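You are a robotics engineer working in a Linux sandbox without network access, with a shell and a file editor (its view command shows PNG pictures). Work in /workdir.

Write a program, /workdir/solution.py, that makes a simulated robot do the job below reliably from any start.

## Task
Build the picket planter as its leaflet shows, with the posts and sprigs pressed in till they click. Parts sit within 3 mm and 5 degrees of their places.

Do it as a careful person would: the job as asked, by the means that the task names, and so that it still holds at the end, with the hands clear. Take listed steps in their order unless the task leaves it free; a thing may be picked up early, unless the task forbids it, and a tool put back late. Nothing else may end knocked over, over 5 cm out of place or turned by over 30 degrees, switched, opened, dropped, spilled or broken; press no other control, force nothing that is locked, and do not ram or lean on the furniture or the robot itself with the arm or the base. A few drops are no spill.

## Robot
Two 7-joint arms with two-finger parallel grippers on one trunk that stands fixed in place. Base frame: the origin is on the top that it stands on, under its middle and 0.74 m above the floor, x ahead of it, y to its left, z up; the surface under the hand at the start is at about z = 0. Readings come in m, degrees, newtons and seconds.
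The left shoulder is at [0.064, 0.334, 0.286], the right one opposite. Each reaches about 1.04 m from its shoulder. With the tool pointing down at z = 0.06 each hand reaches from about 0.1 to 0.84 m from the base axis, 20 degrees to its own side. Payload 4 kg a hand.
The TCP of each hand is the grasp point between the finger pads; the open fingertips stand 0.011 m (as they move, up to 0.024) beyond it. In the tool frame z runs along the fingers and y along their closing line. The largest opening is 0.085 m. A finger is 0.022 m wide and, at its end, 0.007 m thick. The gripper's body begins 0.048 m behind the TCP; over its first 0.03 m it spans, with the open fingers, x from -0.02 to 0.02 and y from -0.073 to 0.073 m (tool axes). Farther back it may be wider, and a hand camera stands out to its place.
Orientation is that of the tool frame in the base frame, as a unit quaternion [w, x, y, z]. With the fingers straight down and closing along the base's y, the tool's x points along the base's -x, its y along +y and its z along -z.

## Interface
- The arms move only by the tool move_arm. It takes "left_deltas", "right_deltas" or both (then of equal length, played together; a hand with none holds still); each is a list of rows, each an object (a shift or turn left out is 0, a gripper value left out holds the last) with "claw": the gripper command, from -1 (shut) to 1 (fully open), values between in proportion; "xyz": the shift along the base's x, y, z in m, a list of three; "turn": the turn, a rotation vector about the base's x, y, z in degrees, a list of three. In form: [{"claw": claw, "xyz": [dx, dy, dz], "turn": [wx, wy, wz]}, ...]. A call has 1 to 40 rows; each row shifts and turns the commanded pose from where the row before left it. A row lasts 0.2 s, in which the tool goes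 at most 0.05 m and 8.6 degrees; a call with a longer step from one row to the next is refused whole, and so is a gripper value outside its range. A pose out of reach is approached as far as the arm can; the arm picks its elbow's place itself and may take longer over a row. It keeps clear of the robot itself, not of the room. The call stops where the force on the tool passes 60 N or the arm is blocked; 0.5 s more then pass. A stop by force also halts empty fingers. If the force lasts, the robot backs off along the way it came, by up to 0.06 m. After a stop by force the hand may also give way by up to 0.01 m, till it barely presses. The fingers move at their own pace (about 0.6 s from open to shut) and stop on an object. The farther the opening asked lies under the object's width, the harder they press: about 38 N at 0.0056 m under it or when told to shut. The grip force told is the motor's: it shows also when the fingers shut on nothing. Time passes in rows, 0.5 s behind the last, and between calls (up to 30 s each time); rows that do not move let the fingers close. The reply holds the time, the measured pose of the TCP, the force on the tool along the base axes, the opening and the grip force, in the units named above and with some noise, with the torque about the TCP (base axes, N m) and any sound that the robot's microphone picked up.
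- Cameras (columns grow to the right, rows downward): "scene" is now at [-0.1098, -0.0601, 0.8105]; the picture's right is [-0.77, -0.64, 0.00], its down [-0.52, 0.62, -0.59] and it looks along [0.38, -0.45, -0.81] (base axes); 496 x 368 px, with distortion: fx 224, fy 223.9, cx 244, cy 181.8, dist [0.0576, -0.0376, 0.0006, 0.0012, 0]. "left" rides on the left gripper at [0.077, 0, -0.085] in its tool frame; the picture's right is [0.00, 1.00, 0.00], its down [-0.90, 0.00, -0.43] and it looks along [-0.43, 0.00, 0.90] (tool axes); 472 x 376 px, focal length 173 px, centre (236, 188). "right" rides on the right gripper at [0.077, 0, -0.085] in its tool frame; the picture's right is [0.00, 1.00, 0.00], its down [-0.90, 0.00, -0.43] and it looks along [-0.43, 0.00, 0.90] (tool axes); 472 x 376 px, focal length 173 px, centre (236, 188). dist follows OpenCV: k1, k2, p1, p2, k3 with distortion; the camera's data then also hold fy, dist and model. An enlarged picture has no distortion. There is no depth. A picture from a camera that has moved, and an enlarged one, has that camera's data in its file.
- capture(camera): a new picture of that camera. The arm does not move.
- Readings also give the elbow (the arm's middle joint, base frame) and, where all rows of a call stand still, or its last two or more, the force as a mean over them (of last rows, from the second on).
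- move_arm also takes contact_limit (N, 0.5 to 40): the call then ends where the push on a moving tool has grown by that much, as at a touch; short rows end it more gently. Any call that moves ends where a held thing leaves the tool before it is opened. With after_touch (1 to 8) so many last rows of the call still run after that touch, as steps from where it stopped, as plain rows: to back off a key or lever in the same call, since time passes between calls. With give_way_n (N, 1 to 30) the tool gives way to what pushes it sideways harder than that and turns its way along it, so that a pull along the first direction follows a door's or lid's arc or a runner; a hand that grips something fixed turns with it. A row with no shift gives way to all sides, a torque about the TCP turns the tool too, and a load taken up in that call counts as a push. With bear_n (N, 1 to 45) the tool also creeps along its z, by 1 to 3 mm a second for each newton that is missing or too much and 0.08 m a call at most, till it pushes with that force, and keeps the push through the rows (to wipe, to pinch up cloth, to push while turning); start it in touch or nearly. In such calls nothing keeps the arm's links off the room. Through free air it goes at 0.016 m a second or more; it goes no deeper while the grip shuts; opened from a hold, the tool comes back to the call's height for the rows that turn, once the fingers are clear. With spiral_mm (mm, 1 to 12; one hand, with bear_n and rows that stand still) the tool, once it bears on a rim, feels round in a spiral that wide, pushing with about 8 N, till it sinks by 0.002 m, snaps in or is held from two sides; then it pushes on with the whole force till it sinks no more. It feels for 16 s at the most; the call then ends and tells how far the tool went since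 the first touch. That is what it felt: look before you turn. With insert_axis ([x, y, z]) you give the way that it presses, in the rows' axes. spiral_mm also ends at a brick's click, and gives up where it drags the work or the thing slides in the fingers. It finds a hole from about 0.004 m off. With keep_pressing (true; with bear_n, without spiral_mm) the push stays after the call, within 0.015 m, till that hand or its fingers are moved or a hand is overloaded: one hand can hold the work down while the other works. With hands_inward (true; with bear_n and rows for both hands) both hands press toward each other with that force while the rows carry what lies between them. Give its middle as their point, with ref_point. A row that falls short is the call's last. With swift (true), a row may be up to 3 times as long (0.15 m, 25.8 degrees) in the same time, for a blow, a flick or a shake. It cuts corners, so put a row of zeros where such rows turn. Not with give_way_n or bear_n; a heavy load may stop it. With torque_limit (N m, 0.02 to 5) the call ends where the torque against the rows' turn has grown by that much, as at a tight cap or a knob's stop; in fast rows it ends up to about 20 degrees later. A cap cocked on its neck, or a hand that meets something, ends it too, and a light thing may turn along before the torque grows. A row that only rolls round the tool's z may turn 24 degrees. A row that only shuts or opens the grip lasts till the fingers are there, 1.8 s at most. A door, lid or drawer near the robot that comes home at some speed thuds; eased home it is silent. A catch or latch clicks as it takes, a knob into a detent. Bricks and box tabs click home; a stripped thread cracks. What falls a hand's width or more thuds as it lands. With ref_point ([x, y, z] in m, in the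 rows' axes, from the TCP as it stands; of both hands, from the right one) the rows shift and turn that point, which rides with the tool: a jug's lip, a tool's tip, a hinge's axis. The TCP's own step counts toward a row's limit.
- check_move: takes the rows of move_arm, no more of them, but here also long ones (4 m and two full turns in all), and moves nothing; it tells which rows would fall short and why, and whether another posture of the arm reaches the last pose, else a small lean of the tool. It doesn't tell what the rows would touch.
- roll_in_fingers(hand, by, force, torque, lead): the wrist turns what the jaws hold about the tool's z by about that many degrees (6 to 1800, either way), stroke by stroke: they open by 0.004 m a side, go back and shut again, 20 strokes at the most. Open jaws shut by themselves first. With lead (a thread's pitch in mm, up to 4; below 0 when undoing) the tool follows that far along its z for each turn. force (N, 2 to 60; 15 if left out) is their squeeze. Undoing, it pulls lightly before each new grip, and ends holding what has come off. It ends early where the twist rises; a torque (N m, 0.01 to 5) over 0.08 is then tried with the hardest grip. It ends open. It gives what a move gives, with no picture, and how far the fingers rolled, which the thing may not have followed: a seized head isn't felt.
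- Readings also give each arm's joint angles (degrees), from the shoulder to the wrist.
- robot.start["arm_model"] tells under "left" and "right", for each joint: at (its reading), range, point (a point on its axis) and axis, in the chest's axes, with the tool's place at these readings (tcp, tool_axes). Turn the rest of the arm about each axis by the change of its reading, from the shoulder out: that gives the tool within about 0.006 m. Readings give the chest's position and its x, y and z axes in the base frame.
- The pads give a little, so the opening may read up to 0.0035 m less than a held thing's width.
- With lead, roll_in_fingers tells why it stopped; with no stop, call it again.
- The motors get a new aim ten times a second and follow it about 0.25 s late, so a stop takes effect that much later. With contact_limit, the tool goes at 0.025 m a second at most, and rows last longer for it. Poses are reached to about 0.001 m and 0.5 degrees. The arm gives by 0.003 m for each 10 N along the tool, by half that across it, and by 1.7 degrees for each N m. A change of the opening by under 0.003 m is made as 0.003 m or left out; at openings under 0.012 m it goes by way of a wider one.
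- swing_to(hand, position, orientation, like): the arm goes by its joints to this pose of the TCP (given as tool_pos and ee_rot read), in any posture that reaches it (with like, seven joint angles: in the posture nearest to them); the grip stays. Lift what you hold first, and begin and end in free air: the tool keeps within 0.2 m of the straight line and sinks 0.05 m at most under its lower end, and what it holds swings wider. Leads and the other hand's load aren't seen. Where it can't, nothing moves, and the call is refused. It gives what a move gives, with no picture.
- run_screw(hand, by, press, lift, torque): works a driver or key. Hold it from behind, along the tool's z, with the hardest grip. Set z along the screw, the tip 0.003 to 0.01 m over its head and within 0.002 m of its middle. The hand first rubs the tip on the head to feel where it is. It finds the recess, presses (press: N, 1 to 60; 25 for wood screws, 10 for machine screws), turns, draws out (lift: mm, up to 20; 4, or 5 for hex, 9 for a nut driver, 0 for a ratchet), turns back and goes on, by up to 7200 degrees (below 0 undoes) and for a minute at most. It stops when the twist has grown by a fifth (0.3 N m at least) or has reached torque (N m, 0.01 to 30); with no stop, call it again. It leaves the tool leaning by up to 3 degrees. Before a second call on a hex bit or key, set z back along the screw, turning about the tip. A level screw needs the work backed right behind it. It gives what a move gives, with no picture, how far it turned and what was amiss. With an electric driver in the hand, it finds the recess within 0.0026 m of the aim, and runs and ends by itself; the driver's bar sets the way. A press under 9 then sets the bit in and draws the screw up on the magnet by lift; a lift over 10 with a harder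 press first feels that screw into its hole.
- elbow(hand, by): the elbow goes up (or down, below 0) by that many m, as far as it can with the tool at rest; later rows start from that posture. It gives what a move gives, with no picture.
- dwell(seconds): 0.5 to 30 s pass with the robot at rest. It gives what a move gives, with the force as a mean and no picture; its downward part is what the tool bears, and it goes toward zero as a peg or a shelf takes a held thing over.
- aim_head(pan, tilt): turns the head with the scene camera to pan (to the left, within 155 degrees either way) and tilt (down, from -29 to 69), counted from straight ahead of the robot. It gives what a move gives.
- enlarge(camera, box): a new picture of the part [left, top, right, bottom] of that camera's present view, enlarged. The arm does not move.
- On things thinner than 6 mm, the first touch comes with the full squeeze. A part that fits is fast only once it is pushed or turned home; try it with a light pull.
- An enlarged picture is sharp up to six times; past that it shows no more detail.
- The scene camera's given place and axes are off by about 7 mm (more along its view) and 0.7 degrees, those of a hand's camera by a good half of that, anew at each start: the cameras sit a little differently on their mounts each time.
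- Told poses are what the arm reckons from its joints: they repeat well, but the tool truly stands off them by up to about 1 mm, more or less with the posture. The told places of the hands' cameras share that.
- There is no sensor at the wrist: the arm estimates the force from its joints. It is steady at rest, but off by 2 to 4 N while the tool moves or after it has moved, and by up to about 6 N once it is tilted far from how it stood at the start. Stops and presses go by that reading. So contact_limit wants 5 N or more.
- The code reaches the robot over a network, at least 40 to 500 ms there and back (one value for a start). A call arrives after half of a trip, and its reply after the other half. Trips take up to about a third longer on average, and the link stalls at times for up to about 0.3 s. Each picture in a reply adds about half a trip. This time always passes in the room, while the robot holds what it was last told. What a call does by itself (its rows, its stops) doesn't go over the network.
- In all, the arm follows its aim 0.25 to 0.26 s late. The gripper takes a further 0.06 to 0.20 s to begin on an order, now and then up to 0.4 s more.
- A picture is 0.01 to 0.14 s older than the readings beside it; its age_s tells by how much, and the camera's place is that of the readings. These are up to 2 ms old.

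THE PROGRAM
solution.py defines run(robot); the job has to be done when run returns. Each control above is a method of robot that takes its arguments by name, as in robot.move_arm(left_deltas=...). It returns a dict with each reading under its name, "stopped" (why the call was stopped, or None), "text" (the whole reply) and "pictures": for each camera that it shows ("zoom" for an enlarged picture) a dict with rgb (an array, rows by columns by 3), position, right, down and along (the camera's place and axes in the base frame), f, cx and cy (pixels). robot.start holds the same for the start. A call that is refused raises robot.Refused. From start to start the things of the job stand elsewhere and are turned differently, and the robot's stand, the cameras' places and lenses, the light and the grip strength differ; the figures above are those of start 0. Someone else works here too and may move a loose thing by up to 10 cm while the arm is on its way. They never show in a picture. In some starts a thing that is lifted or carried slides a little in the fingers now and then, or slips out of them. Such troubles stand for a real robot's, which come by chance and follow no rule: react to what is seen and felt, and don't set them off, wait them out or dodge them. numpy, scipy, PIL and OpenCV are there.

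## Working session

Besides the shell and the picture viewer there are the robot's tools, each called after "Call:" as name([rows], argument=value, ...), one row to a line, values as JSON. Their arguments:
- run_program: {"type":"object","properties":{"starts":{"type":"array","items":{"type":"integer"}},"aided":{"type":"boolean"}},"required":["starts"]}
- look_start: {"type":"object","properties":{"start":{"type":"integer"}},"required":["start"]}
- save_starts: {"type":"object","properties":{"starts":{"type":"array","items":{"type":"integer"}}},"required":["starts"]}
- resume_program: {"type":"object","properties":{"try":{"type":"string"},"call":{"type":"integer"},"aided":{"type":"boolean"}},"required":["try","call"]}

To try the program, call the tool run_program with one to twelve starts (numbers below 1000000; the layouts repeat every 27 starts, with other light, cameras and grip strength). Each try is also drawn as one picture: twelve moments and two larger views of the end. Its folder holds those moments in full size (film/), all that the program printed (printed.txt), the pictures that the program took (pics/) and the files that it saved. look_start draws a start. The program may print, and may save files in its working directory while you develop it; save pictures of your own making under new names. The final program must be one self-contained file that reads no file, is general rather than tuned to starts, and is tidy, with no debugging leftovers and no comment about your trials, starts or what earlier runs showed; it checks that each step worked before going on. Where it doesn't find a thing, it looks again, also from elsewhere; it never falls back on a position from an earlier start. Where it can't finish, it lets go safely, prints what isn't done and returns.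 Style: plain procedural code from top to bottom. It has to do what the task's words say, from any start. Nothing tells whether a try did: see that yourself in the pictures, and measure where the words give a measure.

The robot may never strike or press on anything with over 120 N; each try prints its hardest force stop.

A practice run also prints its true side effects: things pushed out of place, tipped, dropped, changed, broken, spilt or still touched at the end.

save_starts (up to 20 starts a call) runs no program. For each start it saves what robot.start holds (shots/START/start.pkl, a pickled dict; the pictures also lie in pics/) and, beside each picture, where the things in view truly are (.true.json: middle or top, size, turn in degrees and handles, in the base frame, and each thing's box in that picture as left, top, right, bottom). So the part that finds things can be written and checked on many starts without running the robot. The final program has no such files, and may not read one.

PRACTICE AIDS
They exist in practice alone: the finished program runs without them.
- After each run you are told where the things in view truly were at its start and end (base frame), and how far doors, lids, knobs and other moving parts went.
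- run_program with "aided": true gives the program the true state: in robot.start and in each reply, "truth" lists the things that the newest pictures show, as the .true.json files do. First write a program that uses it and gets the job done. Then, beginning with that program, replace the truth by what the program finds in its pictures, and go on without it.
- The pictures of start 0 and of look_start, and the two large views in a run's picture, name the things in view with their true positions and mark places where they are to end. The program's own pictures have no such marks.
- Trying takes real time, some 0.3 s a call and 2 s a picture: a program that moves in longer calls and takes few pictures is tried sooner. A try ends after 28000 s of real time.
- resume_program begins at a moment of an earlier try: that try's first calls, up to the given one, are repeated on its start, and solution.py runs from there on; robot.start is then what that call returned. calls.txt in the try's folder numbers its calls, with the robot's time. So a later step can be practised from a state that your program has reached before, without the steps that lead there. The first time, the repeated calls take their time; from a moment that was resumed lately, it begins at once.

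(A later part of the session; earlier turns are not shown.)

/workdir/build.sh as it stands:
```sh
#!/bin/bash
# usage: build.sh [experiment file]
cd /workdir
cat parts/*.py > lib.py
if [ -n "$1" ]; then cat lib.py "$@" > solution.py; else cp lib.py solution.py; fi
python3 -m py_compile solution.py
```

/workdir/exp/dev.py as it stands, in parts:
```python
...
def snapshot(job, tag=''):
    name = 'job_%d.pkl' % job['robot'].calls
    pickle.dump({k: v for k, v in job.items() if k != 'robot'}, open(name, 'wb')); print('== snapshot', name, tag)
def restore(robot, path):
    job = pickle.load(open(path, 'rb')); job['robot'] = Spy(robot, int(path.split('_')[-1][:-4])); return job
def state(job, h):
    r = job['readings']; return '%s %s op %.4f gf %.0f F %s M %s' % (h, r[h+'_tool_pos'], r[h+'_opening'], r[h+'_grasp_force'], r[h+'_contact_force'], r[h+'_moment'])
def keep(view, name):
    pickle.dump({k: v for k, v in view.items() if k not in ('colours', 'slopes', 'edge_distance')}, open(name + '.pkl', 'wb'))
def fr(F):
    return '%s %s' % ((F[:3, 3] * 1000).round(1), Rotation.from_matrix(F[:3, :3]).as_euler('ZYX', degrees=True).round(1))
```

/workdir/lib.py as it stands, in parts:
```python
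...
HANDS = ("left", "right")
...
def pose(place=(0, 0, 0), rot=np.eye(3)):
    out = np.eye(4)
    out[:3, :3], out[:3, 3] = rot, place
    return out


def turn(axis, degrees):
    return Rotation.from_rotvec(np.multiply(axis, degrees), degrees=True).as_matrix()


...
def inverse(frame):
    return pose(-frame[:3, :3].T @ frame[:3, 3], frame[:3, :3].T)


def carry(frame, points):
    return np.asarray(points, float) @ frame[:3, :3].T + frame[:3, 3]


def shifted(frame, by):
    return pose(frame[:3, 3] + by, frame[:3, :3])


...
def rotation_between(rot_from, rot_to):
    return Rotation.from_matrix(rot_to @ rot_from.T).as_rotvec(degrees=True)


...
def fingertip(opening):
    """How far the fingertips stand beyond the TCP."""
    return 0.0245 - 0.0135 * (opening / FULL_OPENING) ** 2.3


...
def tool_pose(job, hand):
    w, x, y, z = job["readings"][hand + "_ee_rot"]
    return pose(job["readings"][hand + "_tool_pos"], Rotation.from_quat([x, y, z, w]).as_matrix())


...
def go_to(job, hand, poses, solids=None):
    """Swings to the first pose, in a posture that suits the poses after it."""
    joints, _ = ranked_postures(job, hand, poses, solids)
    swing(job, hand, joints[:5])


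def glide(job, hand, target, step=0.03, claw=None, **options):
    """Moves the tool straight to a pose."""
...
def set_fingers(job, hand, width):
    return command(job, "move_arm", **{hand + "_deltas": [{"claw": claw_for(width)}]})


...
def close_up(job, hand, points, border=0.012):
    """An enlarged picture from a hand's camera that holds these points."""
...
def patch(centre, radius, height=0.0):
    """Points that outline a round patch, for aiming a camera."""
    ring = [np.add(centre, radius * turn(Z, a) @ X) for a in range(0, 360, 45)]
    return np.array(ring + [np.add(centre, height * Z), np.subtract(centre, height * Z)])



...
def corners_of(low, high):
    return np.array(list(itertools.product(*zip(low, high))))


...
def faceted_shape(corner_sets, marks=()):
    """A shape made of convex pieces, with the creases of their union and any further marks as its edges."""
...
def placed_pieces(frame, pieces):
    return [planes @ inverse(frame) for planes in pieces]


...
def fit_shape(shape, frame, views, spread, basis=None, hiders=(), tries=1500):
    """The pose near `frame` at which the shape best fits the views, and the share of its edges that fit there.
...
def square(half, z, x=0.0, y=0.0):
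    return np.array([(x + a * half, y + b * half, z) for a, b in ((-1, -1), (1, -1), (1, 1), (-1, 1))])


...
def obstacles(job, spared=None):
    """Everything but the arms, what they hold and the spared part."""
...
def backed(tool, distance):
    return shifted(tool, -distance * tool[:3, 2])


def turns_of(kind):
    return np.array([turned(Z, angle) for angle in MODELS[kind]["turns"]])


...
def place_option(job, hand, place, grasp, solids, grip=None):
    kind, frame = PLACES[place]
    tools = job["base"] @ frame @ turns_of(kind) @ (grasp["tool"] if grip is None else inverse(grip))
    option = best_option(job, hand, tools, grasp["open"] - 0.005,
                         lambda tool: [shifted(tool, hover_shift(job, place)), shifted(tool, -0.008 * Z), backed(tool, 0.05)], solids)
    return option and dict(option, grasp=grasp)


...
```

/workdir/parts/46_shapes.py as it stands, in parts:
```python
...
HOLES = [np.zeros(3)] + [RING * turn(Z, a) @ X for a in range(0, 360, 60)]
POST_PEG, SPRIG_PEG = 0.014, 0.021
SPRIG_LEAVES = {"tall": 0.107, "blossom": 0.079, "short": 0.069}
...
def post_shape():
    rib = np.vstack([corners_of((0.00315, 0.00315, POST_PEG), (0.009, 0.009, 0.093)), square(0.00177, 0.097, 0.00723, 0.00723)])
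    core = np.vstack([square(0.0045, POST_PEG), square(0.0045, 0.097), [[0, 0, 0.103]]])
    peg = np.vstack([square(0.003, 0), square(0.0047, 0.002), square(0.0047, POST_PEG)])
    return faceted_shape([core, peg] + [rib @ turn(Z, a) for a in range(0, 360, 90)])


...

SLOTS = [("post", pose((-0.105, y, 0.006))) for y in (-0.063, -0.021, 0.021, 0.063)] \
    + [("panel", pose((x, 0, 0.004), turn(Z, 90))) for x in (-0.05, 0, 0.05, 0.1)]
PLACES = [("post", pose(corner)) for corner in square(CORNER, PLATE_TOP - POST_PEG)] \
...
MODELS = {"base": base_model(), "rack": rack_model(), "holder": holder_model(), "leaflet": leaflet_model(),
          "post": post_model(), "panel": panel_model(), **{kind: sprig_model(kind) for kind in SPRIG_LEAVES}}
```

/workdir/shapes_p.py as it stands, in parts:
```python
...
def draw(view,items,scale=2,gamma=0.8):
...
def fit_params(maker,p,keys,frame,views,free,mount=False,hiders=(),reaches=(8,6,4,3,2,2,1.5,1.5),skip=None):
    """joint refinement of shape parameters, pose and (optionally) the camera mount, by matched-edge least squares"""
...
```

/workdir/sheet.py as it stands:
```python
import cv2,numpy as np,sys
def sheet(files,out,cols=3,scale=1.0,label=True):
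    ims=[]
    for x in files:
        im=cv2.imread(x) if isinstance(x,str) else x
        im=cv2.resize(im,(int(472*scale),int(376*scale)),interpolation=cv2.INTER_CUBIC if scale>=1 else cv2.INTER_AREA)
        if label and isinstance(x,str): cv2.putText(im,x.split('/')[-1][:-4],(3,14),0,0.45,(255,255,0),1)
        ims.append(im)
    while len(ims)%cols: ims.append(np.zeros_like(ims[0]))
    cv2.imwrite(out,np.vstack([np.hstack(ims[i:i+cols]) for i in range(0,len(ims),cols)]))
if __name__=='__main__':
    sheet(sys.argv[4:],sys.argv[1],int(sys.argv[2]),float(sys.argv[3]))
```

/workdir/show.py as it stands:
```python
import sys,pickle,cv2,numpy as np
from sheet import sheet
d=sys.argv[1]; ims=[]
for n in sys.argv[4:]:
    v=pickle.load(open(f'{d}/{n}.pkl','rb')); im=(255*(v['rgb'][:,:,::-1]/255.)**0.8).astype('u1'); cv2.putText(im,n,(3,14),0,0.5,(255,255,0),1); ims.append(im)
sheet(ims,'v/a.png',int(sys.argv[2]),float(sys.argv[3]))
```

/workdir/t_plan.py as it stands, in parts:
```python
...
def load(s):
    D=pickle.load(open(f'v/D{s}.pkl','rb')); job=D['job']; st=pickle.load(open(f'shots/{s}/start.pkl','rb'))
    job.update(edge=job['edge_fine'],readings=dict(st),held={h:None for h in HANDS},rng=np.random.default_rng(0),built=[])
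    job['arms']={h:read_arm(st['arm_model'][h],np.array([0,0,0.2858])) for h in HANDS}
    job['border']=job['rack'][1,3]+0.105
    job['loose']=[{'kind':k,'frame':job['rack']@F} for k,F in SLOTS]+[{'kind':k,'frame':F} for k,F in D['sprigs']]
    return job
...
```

View /workdir/v/a.png

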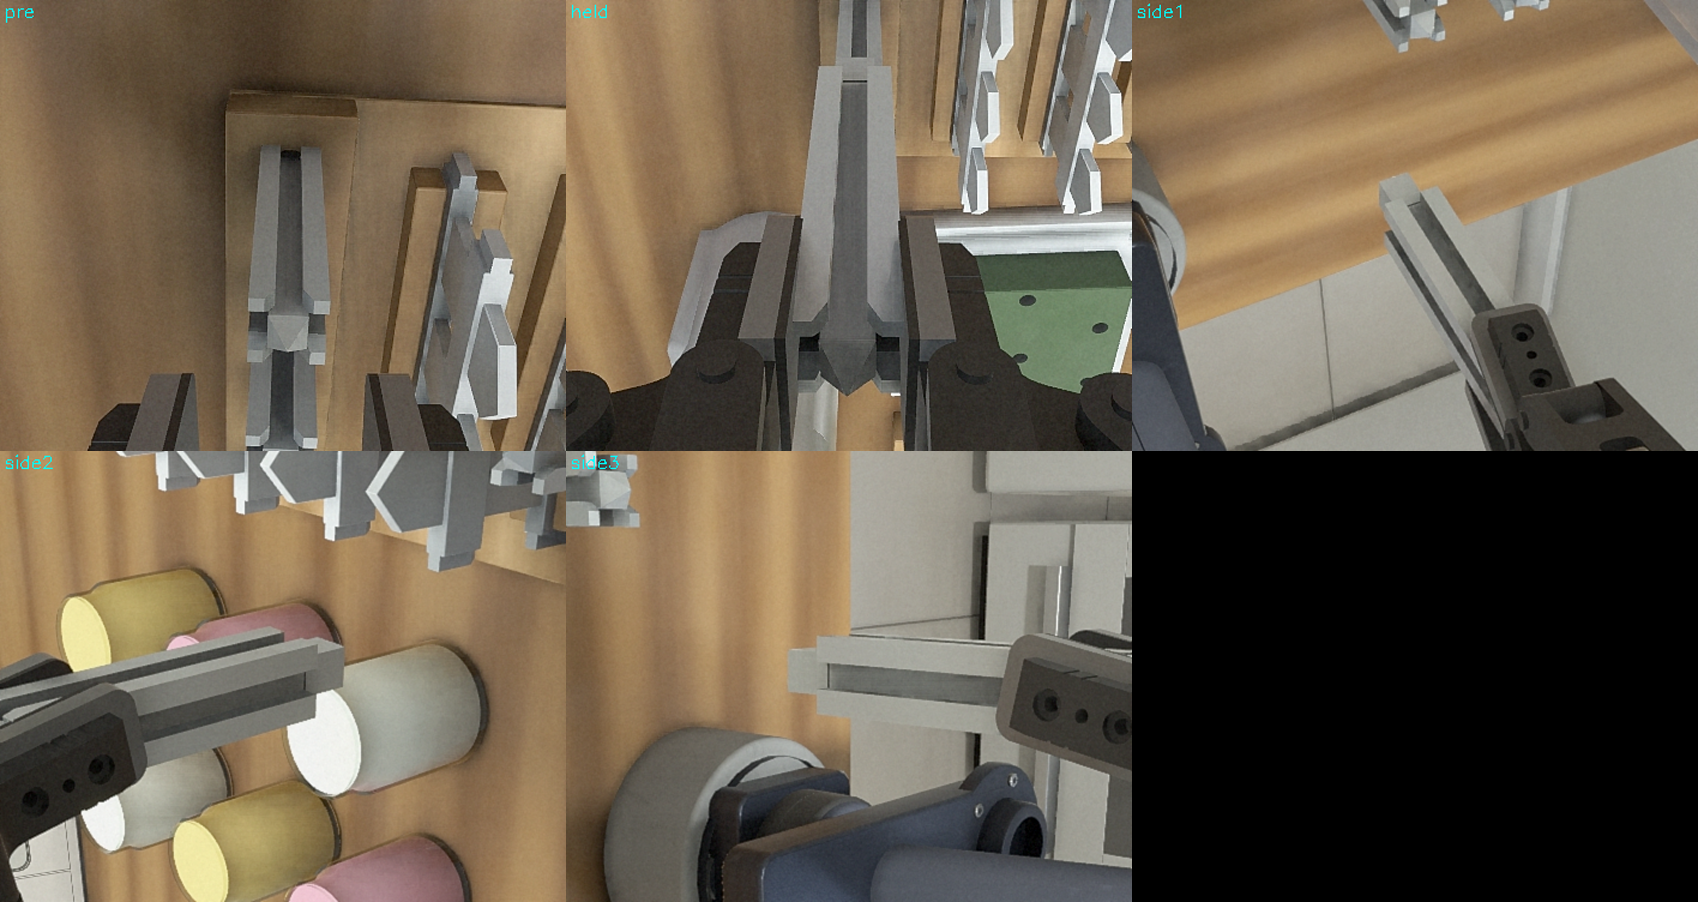

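```bash
cd /workdir && cat > t_peg.py <<'EOF'
from lib import *
from shapes_p import draw, fit_params
from sheet import sheet
import pickle
d='runs/015_start0/'
job=pickle.load(open(d+'job_42.pkl','rb')); V=[pickle.load(open(d+n+'.pkl','rb')) for n in ('held','side1','side2','side3')]
G=tool_pose(job,'right')@job['held']['right']['grip']
def maker(p):
    rib = np.vstack([corners_of((p['inner'], p['inner'], p['peg']), (p['o'], p['o'], p['cut'])), square(0.00177, p['rt'], 0.00723, 0.00723)])
    core = np.vstack([square(p['c'], p['peg']+0.001), square(p['c'], p['ct']), [[0, 0, 0.103]]])
    peg = np.vstack([square(p['ph'], p['z0']), square(p['ph'], p['peg2'])])
    return faceted_shape([core, peg] + [rib @ turn(Z, a) for a in range(0, 360, 90)])
p=dict(inner=0.00315,o=0.009,cut=0.093,rt=0.097,c=0.0045,ct=0.097,peg=0.008,peg2=0.0105,ph=0.005,z0=0.0)
sh=maker(p)
for v in V:
    F,s=fit_shape(sh,G,[v],(2,2,2,1,1,1)); print(s,(inverse(G)@F)[:3,3]*1000)
    v['frame']=G@inverse(F)@v['frame']
p,F,E=fit_params(maker,p,['peg','peg2','ph','z0','inner','o'],G,V,[0,1,2,3,4,5],reaches=(4,3,2,2,1.5))
sheet([draw(v,[(maker(p),F)],3) for v in V],'v/a.png',2,1.8)
EOF
python3 t_peg.py
```

```text
0.6487252124645893 [ 0.34090784  0.62209506 -0.46720661]
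0.8044871794871795 [-1.20840841 -0.72197977  2.52664229]
0.8305489260143198 [-1.3813347  -1.04732124 -0.20202998]
0.6941176470588235 [0.11704474 0.48955671 0.42003704]
{'inner': np.float64(3.1), 'o': np.float64(9.04), 'cut': 93.0, 'rt': 97.0, 'c': 4.5, 'ct': 97.0, 'peg': np.float64(8.72), 'peg2': np.float64(8.41), 'ph': np.float64(5.09), 'z0': np.float64(0.07)} n 1120 med 0.15 pose [122.3 -95.5 166.6] [-1.66  0.25 -0.31]
```

View /workdir/v/a.png

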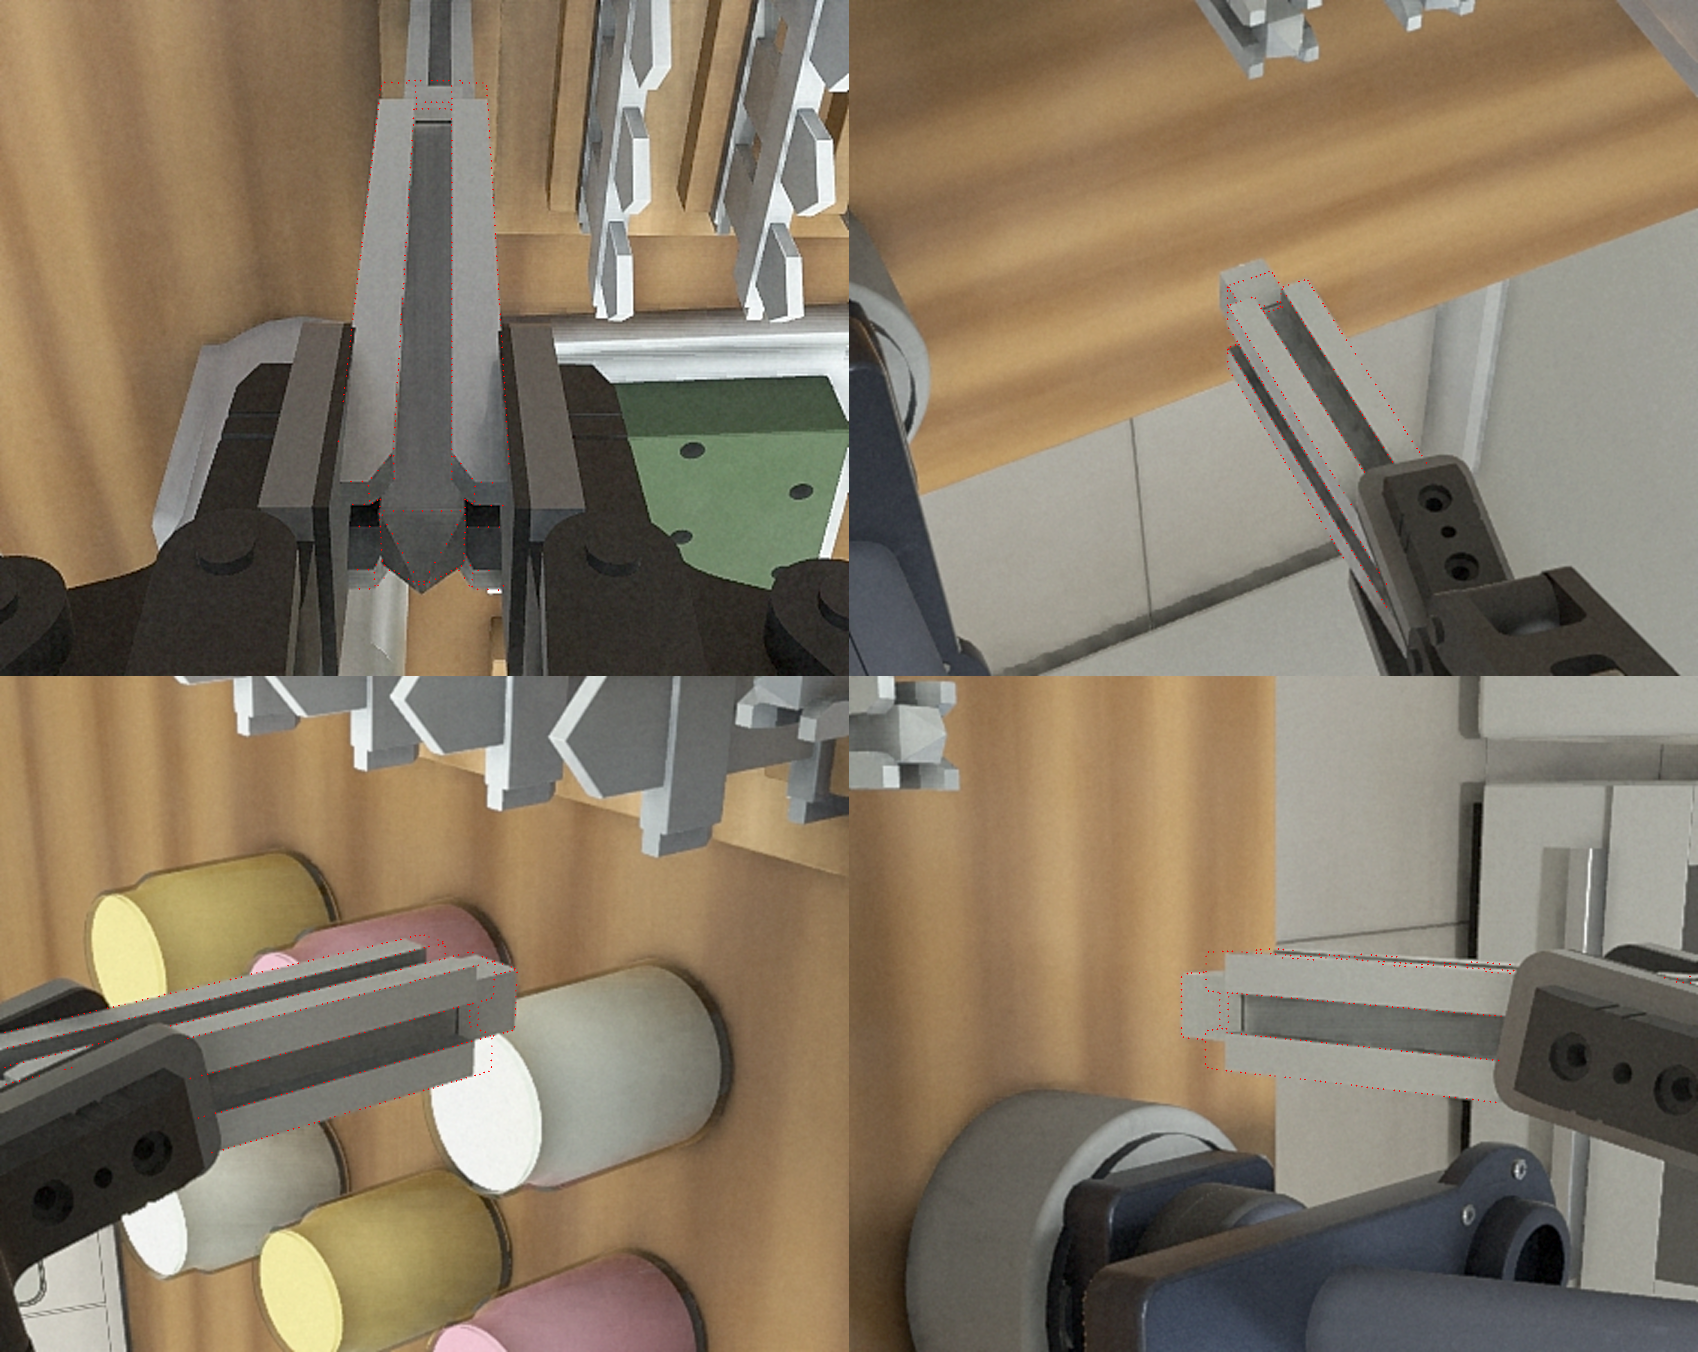

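```bash
cd /workdir && sed -i "s/peg=0.008,peg2=0.0105/peg=0.013,peg2=0.0135/; s/p\['peg'\]+0.001/p['peg']/" t_peg.py && python3 t_peg.py
```

```text
0.6864406779661016 [ 0.2787363  -0.04321313 -0.48640473]
0.8787878787878788 [ 0.54042091  0.0404538  -0.26399188]
0.8980582524271845 [-1.32138757 -1.02764157 -0.43472506]
0.8016528925619835 [0.11398093 0.47060864 0.36882329]
{'inner': np.float64(3.1), 'o': np.float64(9.04), 'cut': 93.0, 'rt': 97.0, 'c': 4.5, 'ct': 97.0, 'peg': np.float64(12.96), 'peg2': np.float64(12.79), 'ph': np.float64(5.07), 'z0': np.float64(0.19)} n 1196 med 0.16 pose [122.4 -95.5 166.6] [-1.65  0.24 -0.31]
```

View /workdir/v/a.png

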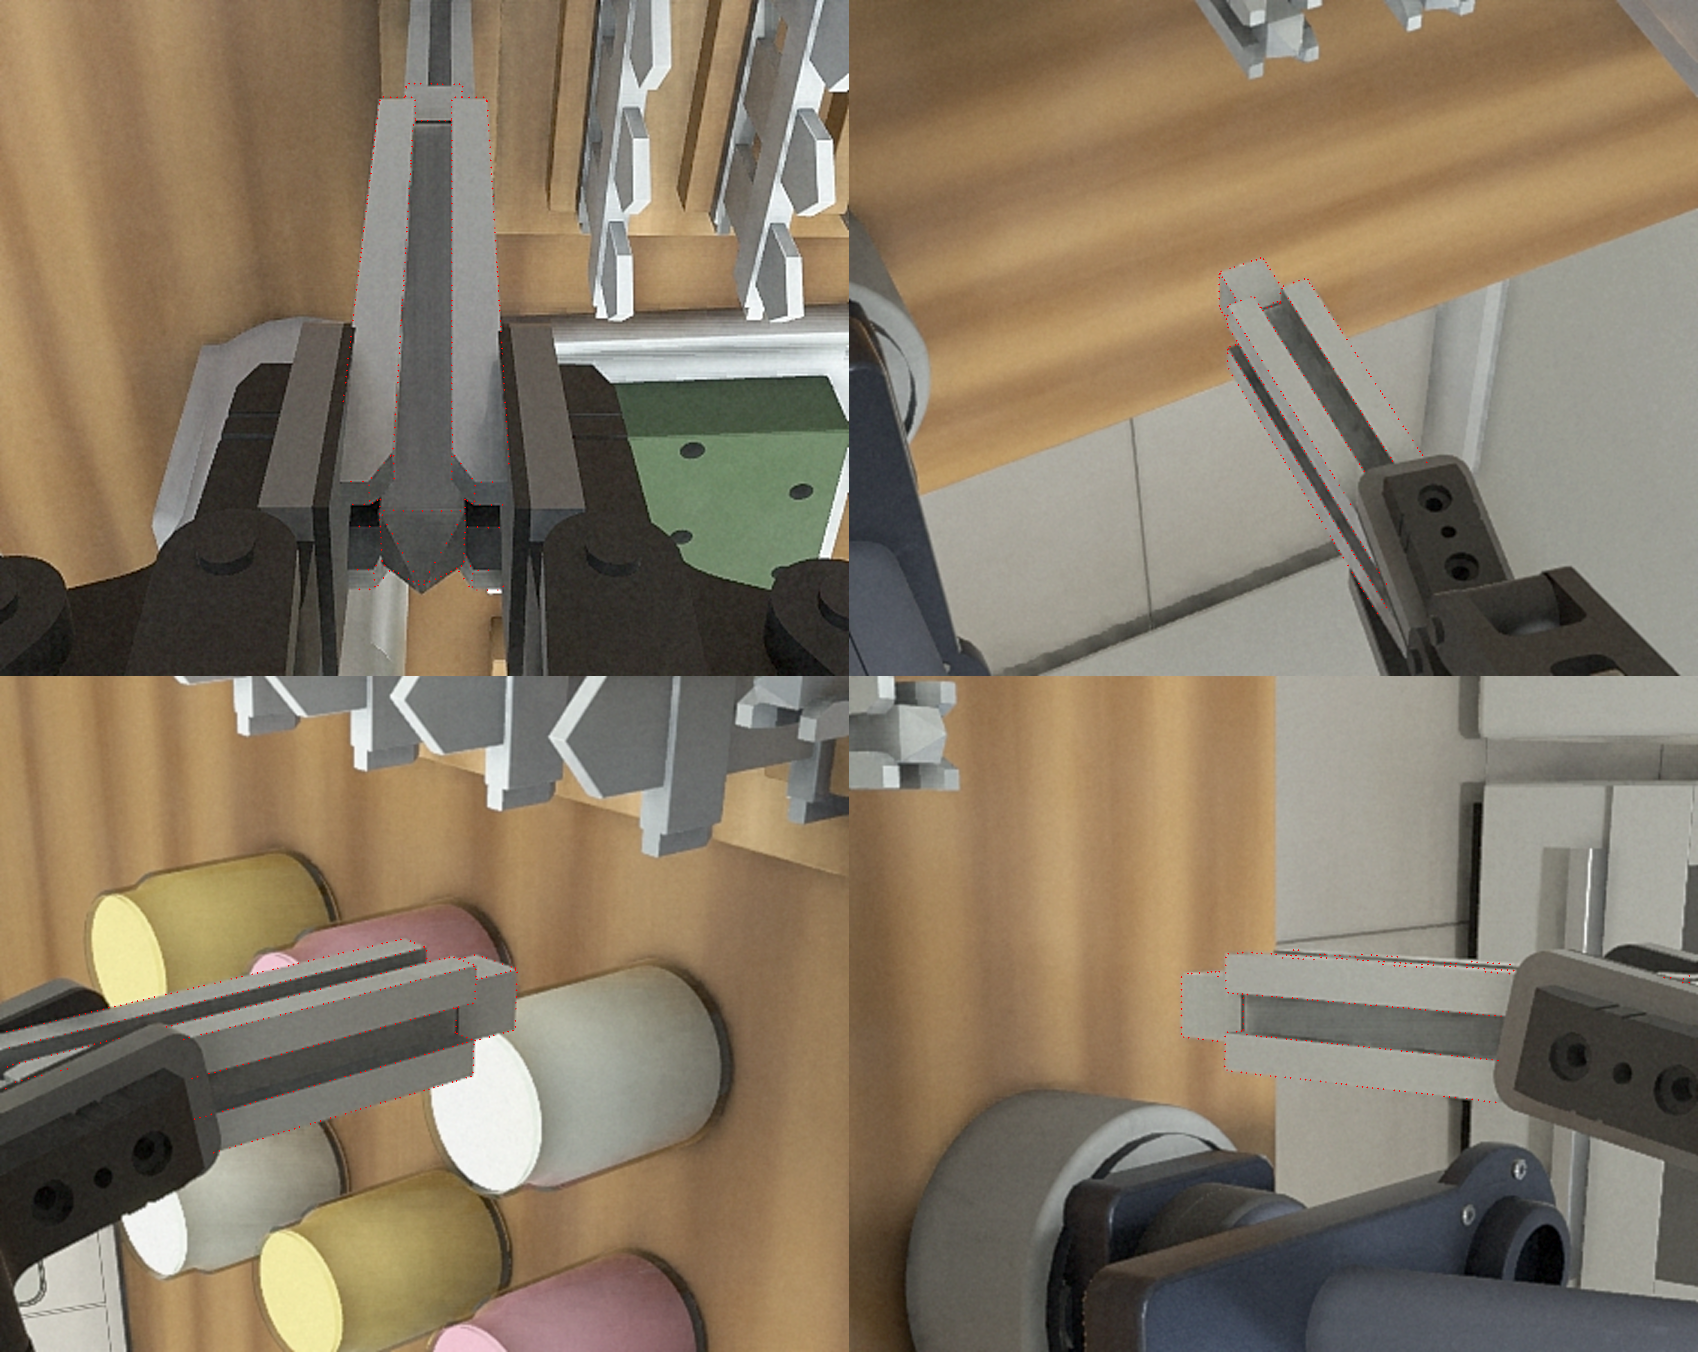

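```bash
cd /workdir && python3 - <<'EOF'
import re
s=open('parts/46_shapes.py').read()
s=s.replace("POST_PEG, SPRIG_PEG = 0.014, 0.021","POST_PEG, SPRIG_PEG = 0.013, 0.021")
s=s.replace("peg = np.vstack([square(0.003, 0), square(0.0047, 0.002), square(0.0047, POST_PEG)])","peg = np.vstack([square(0.005, 0), square(0.005, POST_PEG)])")
s=s.replace("pose((-0.105, y, 0.006))","pose((-0.105, y, 0.0065))")
open('parts/46_shapes.py','w').write(s)
EOF
cat > parts/70_hold.py <<'EOF'


# ---------------------------------------------------------------- looking at what a hand holds

def held_frame(job, hand):
    return tool_pose(job, hand) @ job["held"][hand]["grip"]


def extent(kind, frame):
    return carry(frame, MODELS[kind]["balls"][:, :3])


def planter_shape(job):
    """The base with all that is built on it, as one shape in the base's frame."""
    pieces, edges = list(MODELS["base"]["shape"]["pieces"]), [MODELS["base"]["shape"]["edges"]]
    for kind, frame in (PLACES[place] for place in job["built"]):
        shape = MODELS[kind]["shape"]
        pieces += placed_pieces(frame, shape["pieces"])
        if kind in ("post", "panel"):
            edges.append(np.hstack([carry(frame, shape["edges"][:, :3]), shape["edges"][:, 3:] @ frame[:3, :3].T]))
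    return {"pieces": pieces, "edges": np.vstack(edges), "turned": []}


def measure_grip(job, hand, views, spread):
    """Fits the held part to the views, turning it about the pinch; gives the share of its edges that fit."""
    held, tool = job["held"][hand], tool_pose(job, hand)
    pinch = tool @ pose((fingertip(held["grasp"]["width"]) - 0.01) * Z)
    frame, share = fit_shape(MODELS[held["kind"]]["shape"], tool @ held["grip"], views, spread, pinch, tries=600)
    held["grip"] = inverse(tool) @ frame
    return share
EOF
cat > exp/e8.py <<'EOF'
def look(job, hand, place, name):
    kind, frame = PLACES[place]
    target = carry(job['base'] @ frame, MODELS[kind]['balls'][:, :3])
    view = close_up(job, hand, np.vstack([extent(kind, held_frame(job, hand)), target, patch(carry(job['base'], frame[:3,3]*0.6+0.03*Z), 0.06)])); keep(view, name)
    g0 = job['held'][hand]['grip']
    s1 = measure_grip(job, hand, [view], (3, 2, 3, 2, 3, 2))
    B, s2 = fit_shape(planter_shape(job), job['base'], [view], (3, 3, 1.5, 0.3, 0.3, 1), hiders=placed_pieces(held_frame(job, hand), MODELS[kind]['shape']['pieces']), tries=300)
    print(name, 'grip change', fr(inverse(g0) @ job['held'][hand]['grip']), round(s1, 2), 'base', fr(B), round(s2, 2), 'f', round(view['f']))
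    goal = min(B @ frame @ turns_of(kind), key=lambda F: np.linalg.norm(rotation_between(F[:3, :3], held_frame(job, hand)[:3, :3])))
    print('   part in goal', fr(inverse(goal) @ held_frame(job, hand)))
    return goal @ inverse(job['held'][hand]['grip'])
def run(robot):
    job = restore(robot, '/workdir/runs/015_start0/job_42.pkl'); hand = 'right'; held = job['held'][hand]
    o = place_option(job, hand, 0, held['grasp'], obstacles(job), held['grip'])
    go_to(job, hand, o['way'])
    tool = look(job, hand, 0, 'hover')
    glide(job, hand, shifted(tool, 0.018 * Z), 0.015)
    tool = look(job, hand, 0, 'near')
    glide(job, hand, shifted(shifted(tool, job['aim'][hand][:3,3]-tool_pose(job,hand)[:3,3]), 0.016 * Z), 0.015)
    tool = look(job, hand, 0, 'near2'); snapshot(job)
    for k in range(26):
        r = glide(job, hand, shifted(job['aim'][hand], -0.001 * Z))
        print(k, 'cmd %.1f' % (1000*(job['aim'][hand][2,3]-tool[2,3])), (1000*(tool_pose(job,hand)[:3,3]-tool[:3,3])).round(1), job['readings'][hand+'_contact_force'], job['readings'][hand+'_moment'])
        if 'click' in r['text']: print(r['text'][:300], [k for k in r if not k.startswith(HANDS)])
        if job['readings'][hand+'_contact_force'][2] > 35: break
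    look(job, hand, 0, 'in')
    glide(job, hand, tool); print(state(job, hand))
    set_fingers(job, hand, 0.026)
    keep(close_up(job, hand, extent('post', held_frame(job, hand))), 'free')
    glide(job, hand, backed(tool, 0.06)); job['held'][hand] = None; job['built'].append(0)
    keep(close_up(job, hand, extent('post', job['base'] @ PLACES[0][1])), 'away')
    snapshot(job)
EOF
./build.sh exp/dev.py exp/e8.py
```

```text
(no output)
```

Call:
resume_program(try="015_start0", call=42, aided=true)

```text
start 0: the program ran to its end; ended at 117 s after 31 calls; force stops 0; side effects: none; picture: runs/016_start0/film.png
truly, at the start (base frame, m): planter base middle [0.22, -0.368, 0.026], turned -88.0 degrees; fence panel middle [0.177, -0.16, 0.053], turned -92.0 degrees; fence panel middle [0.227, -0.162, 0.053], turned -92.0 degrees; fence panel middle [0.277, -0.163, 0.053], turned -92.0 degrees; fence panel middle [0.327, -0.165, 0.053], turned -92.0 degrees; corner post middle [0.124, -0.095, 0.058], turned -92.0 degrees; corner post middle [0.122, -0.137, 0.058], turned -92.0 degrees; corner post middle [0.121, -0.179, 0.058], turned -92.0 degrees; corner post middle [0.12, -0.221, 0.058], turned -92.0 degrees; tall mandarin sprig middle [0.426, -0.255, 0.017], turned 169.0 degrees; blossom sprig middle [0.24, -0.643, 0.018], turned 85.0 degrees; blossom sprig middle [0.035, -0.521, 0.018], turned -148.0 degrees; short mandarin sprig middle [0.373, -0.368, 0.025], turned -14.0 degrees; short mandarin sprig middle [0.374, -0.663, 0.025], turned 57.0 degrees; short mandarin sprig middle [0.458, -0.57, 0.025], turned -17.0 degrees; short mandarin sprig middle [0.465, -0.361, 0.025], turned -48.0 degrees
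truly, at the end (base frame, m): planter base middle [0.22, -0.368, 0.026], turned -88.0 degrees; fence panel middle [0.177, -0.16, 0.053], turned -92.0 degrees; fence panel middle [0.227, -0.162, 0.053], turned -92.0 degrees; fence panel middle [0.277, -0.163, 0.053], turned -92.0 degrees; fence panel middle [0.327, -0.165, 0.053], turned -92.0 degrees; corner post middle [0.242, -0.439, 0.028], turned 140.0 degrees; corner post middle [0.122, -0.137, 0.058], turned -92.0 degrees; corner post middle [0.121, -0.179, 0.058], turned -92.0 degrees; corner post middle [0.12, -0.221, 0.058], turned -92.0 degrees; tall mandarin sprig middle [0.426, -0.255, 0.017], turned 169.0 degrees; blossom sprig middle [0.24, -0.643, 0.018], turned 85.0 degrees; blossom sprig middle [0.035, -0.521, 0.018], turned -148.0 degrees; short mandarin sprig middle [0.373, -0.368, 0.025], turned -14.0 degrees; short mandarin sprig middle [0.374, -0.663, 0.025], turned 57.0 degrees; short mandarin sprig middle [0.458, -0.57, 0.025], turned -17.0 degrees; short mandarin sprig middle [0.465, -0.361, 0.025], turned -48.0 degrees
hover grip change [ 0.1 -1.  -0.5] [-0.  -0.3 -0.6] 0.79 base [ 219.4 -367.7    0.1] [91.7  0.1  0. ] 0.59 f 507
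   part in goal [ 0.5 -1.2 59.4] [ 0.2 -0.  -0.4]
near grip change [-0.2  0.1  0.5] [ 0.1  0.1 -0. ] 0.74 base [ 221.1 -368.     1.9] [92.   0.  -0.2] 0.69 f 560
   part in goal [ 0.4 -2.1 16.1] [ 0.  -0.1 -0.2]
near2 grip change [ 0.2 -0.1 -0.2] [ 0.  -0.  -0.1] 0.77 base [ 220.8 -367.8    1.3] [91.8 -0.  -0.2] 0.58 f 574
   part in goal [ 0.1  1.  16.9] [ 0.3 -0.1 -0.3]
== snapshot job_49.pkl 
0 cmd 15.8 [ 1.1  0.1 15.8] [0.6, 0.0, 1.1] [-0.06, 0.09, 0.05]
1 cmd 14.8 [ 1.3  0.2 14.5] [0.8, 0.3, 0.8] [-0.13, 0.12, 0.04]
2 cmd 13.8 [ 1.2  0.2 13.5] [0.5, 0.2, 0.8] [-0.11, 0.1, 0.0]
3 cmd 12.8 [ 1.   0.3 12.2] [0.9, 0.0, 0.7] [-0.04, 0.15, -0.03]
4 cmd 11.8 [ 1.1  0.2 11.4] [2.1, 0.0, 2.1] [-0.07, 0.33, -0.09]
5 cmd 10.8 [ 1.2  0.2 11.4] [1.6, 0.0, 4.4] [-0.03, 0.32, -0.1]
6 cmd 9.8 [ 1.2  0.2 11.4] [1.3, 0.1, 7.4] [-0.02, 0.38, -0.09]
7 cmd 8.8 [ 1.3  0.1 11.4] [0.8, 0.2, 10.0] [0.0, 0.39, -0.08]
8 cmd 7.8 [ 1.4  0.1 11.4] [0.3, 0.3, 13.0] [0.01, 0.4, -0.08]
9 cmd 6.8 [ 1.4 -0.  11.4] [0.2, 0.6, 15.8] [-0.01, 0.46, -0.08]
10 cmd 5.8 [ 1.5  0.1 11.4] [-0.4, 0.6, 18.6] [0.01, 0.46, -0.08]
11 cmd 4.8 [ 1.6  0.1 11.4] [-0.4, 0.8, 21.1] [0.01, 0.54, -0.08]
12 cmd 3.8 [ 1.6  0.1 11.4] [-0.6, 1.0, 23.8] [-0.01, 0.59, -0.09]
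13 cmd 2.8 [ 1.5  0.1 11.4] [-1.0, -0.2, 25.9] [-0.05, 0.53, -0.08]
14 cmd 1.8 [ 1.8 -0.  11.6] [-1.7, 1.1, 29.3] [0.01, 0.55, -0.11]
15 cmd 0.8 [ 2.   0.1 11.5] [-1.6, 0.1, 31.6] [-0.06, 0.49, -0.08]
16 cmd -0.2 [ 2.5 -0.  11.4] [-1.0, 0.9, 34.3] [0.0, 0.49, -0.08]
17 cmd -1.2 [ 2.9 -0.2 11.1] [-0.6, 1.5, 35.7] [-0.01, 0.39, -0.06]
in grip change [-0.5 -1.7  0.4] [-0.3  0.4 -1.2] 0.73 base [ 221.5 -368.1    1.8] [92.   0.  -0.2] 0.6 f 585
   part in goal [ 0.1  0.  11. ] [-0.2  0.3 -1.4]
right [0.2984, -0.438, 0.1118] op 0.0180 gf 38 F [1.0, 2.2, 31.1] M [0.1, 0.35, -0.02]
== snapshot job_73.pkl
```

```bash
cd /workdir && python3 show.py runs/016_start0 3 1.2 hover near near2 in free away
```

```text
(no output)
```

View /workdir/v/a.png

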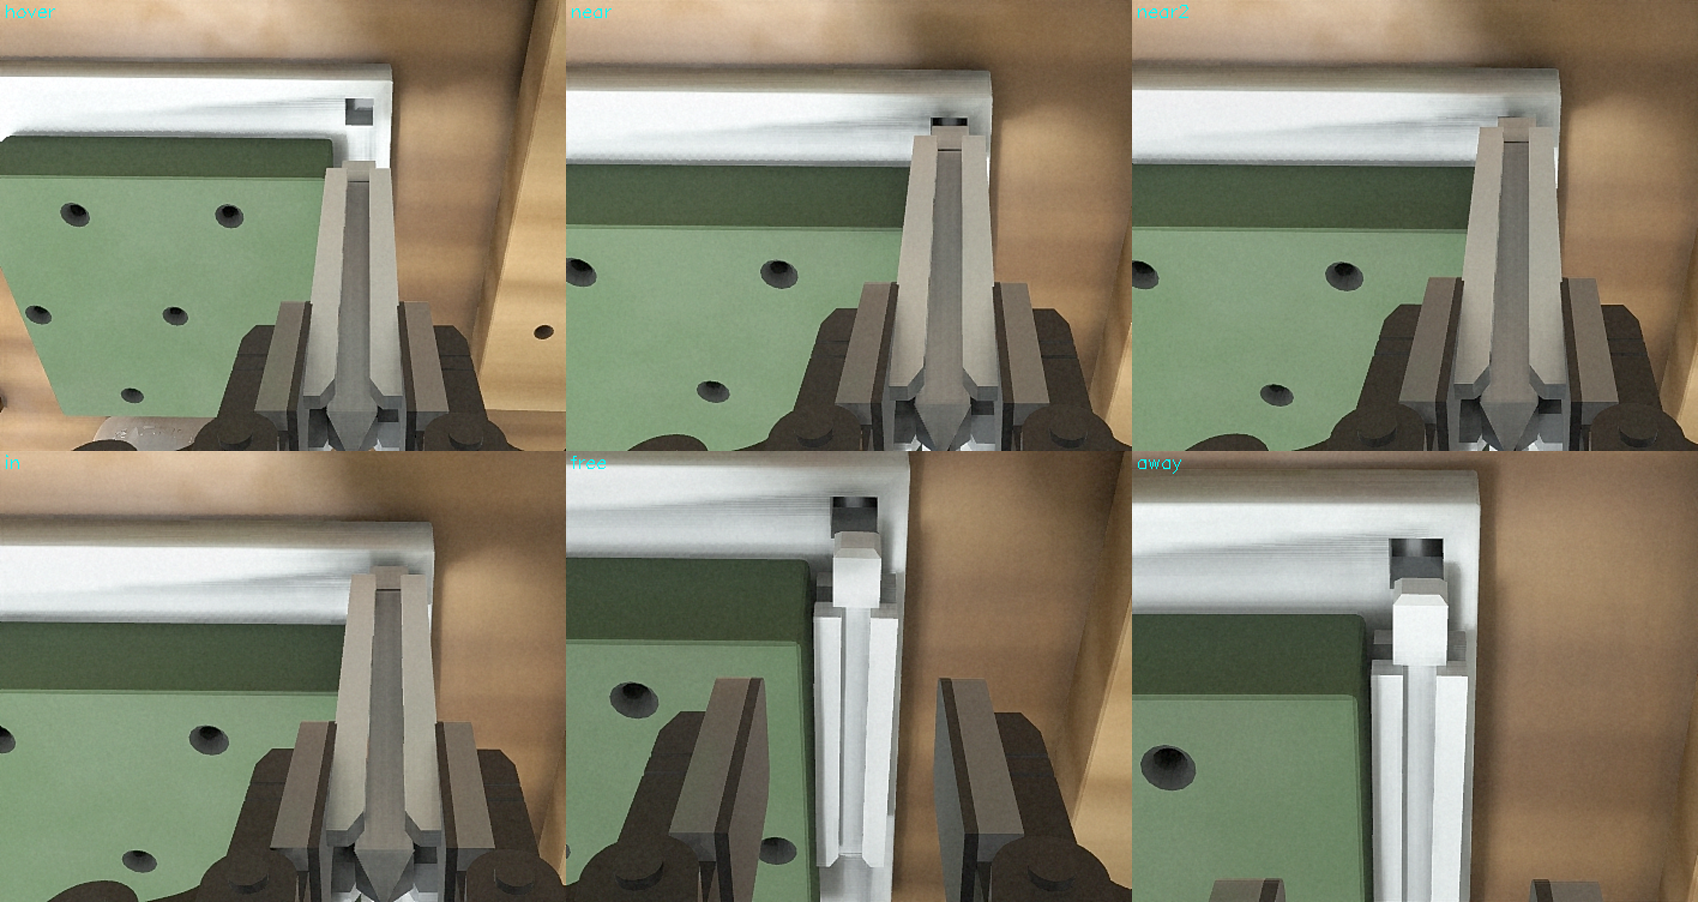

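```bash
cd /workdir && cat > t_b2.py <<'EOF'
from lib import *
from shapes_p import draw, fit_params
from sheet import sheet
import pickle
d='runs/016_start0/'
job=pickle.load(open(d+'job_49.pkl','rb')); V=[pickle.load(open(d+n+'.pkl','rb')) for n in ('hover','near','in','away')]
ims=[]
for v in V:
    B,s=fit_shape(MODELS['base']['shape'],job['base'],[v],(3,3,1.5,.3,.3,1),tries=300); print((B[:3,3]*1000).round(1),s)
    ims.append(draw(v,[(MODELS['base']['shape'],job['base'])],3))
sheet(ims,'v/a.png',2,1.9)
EOF
python3 t_b2.py
```

```text
[ 2.195e+02 -3.678e+02  1.000e-01] 0.45714285714285713
[ 221.1 -368.     1.8] 0.48231511254019294
[ 221.6 -370.7    1.7] 0.41946308724832215
[ 219.1 -368.1    1.5] 0.6741803278688525
```

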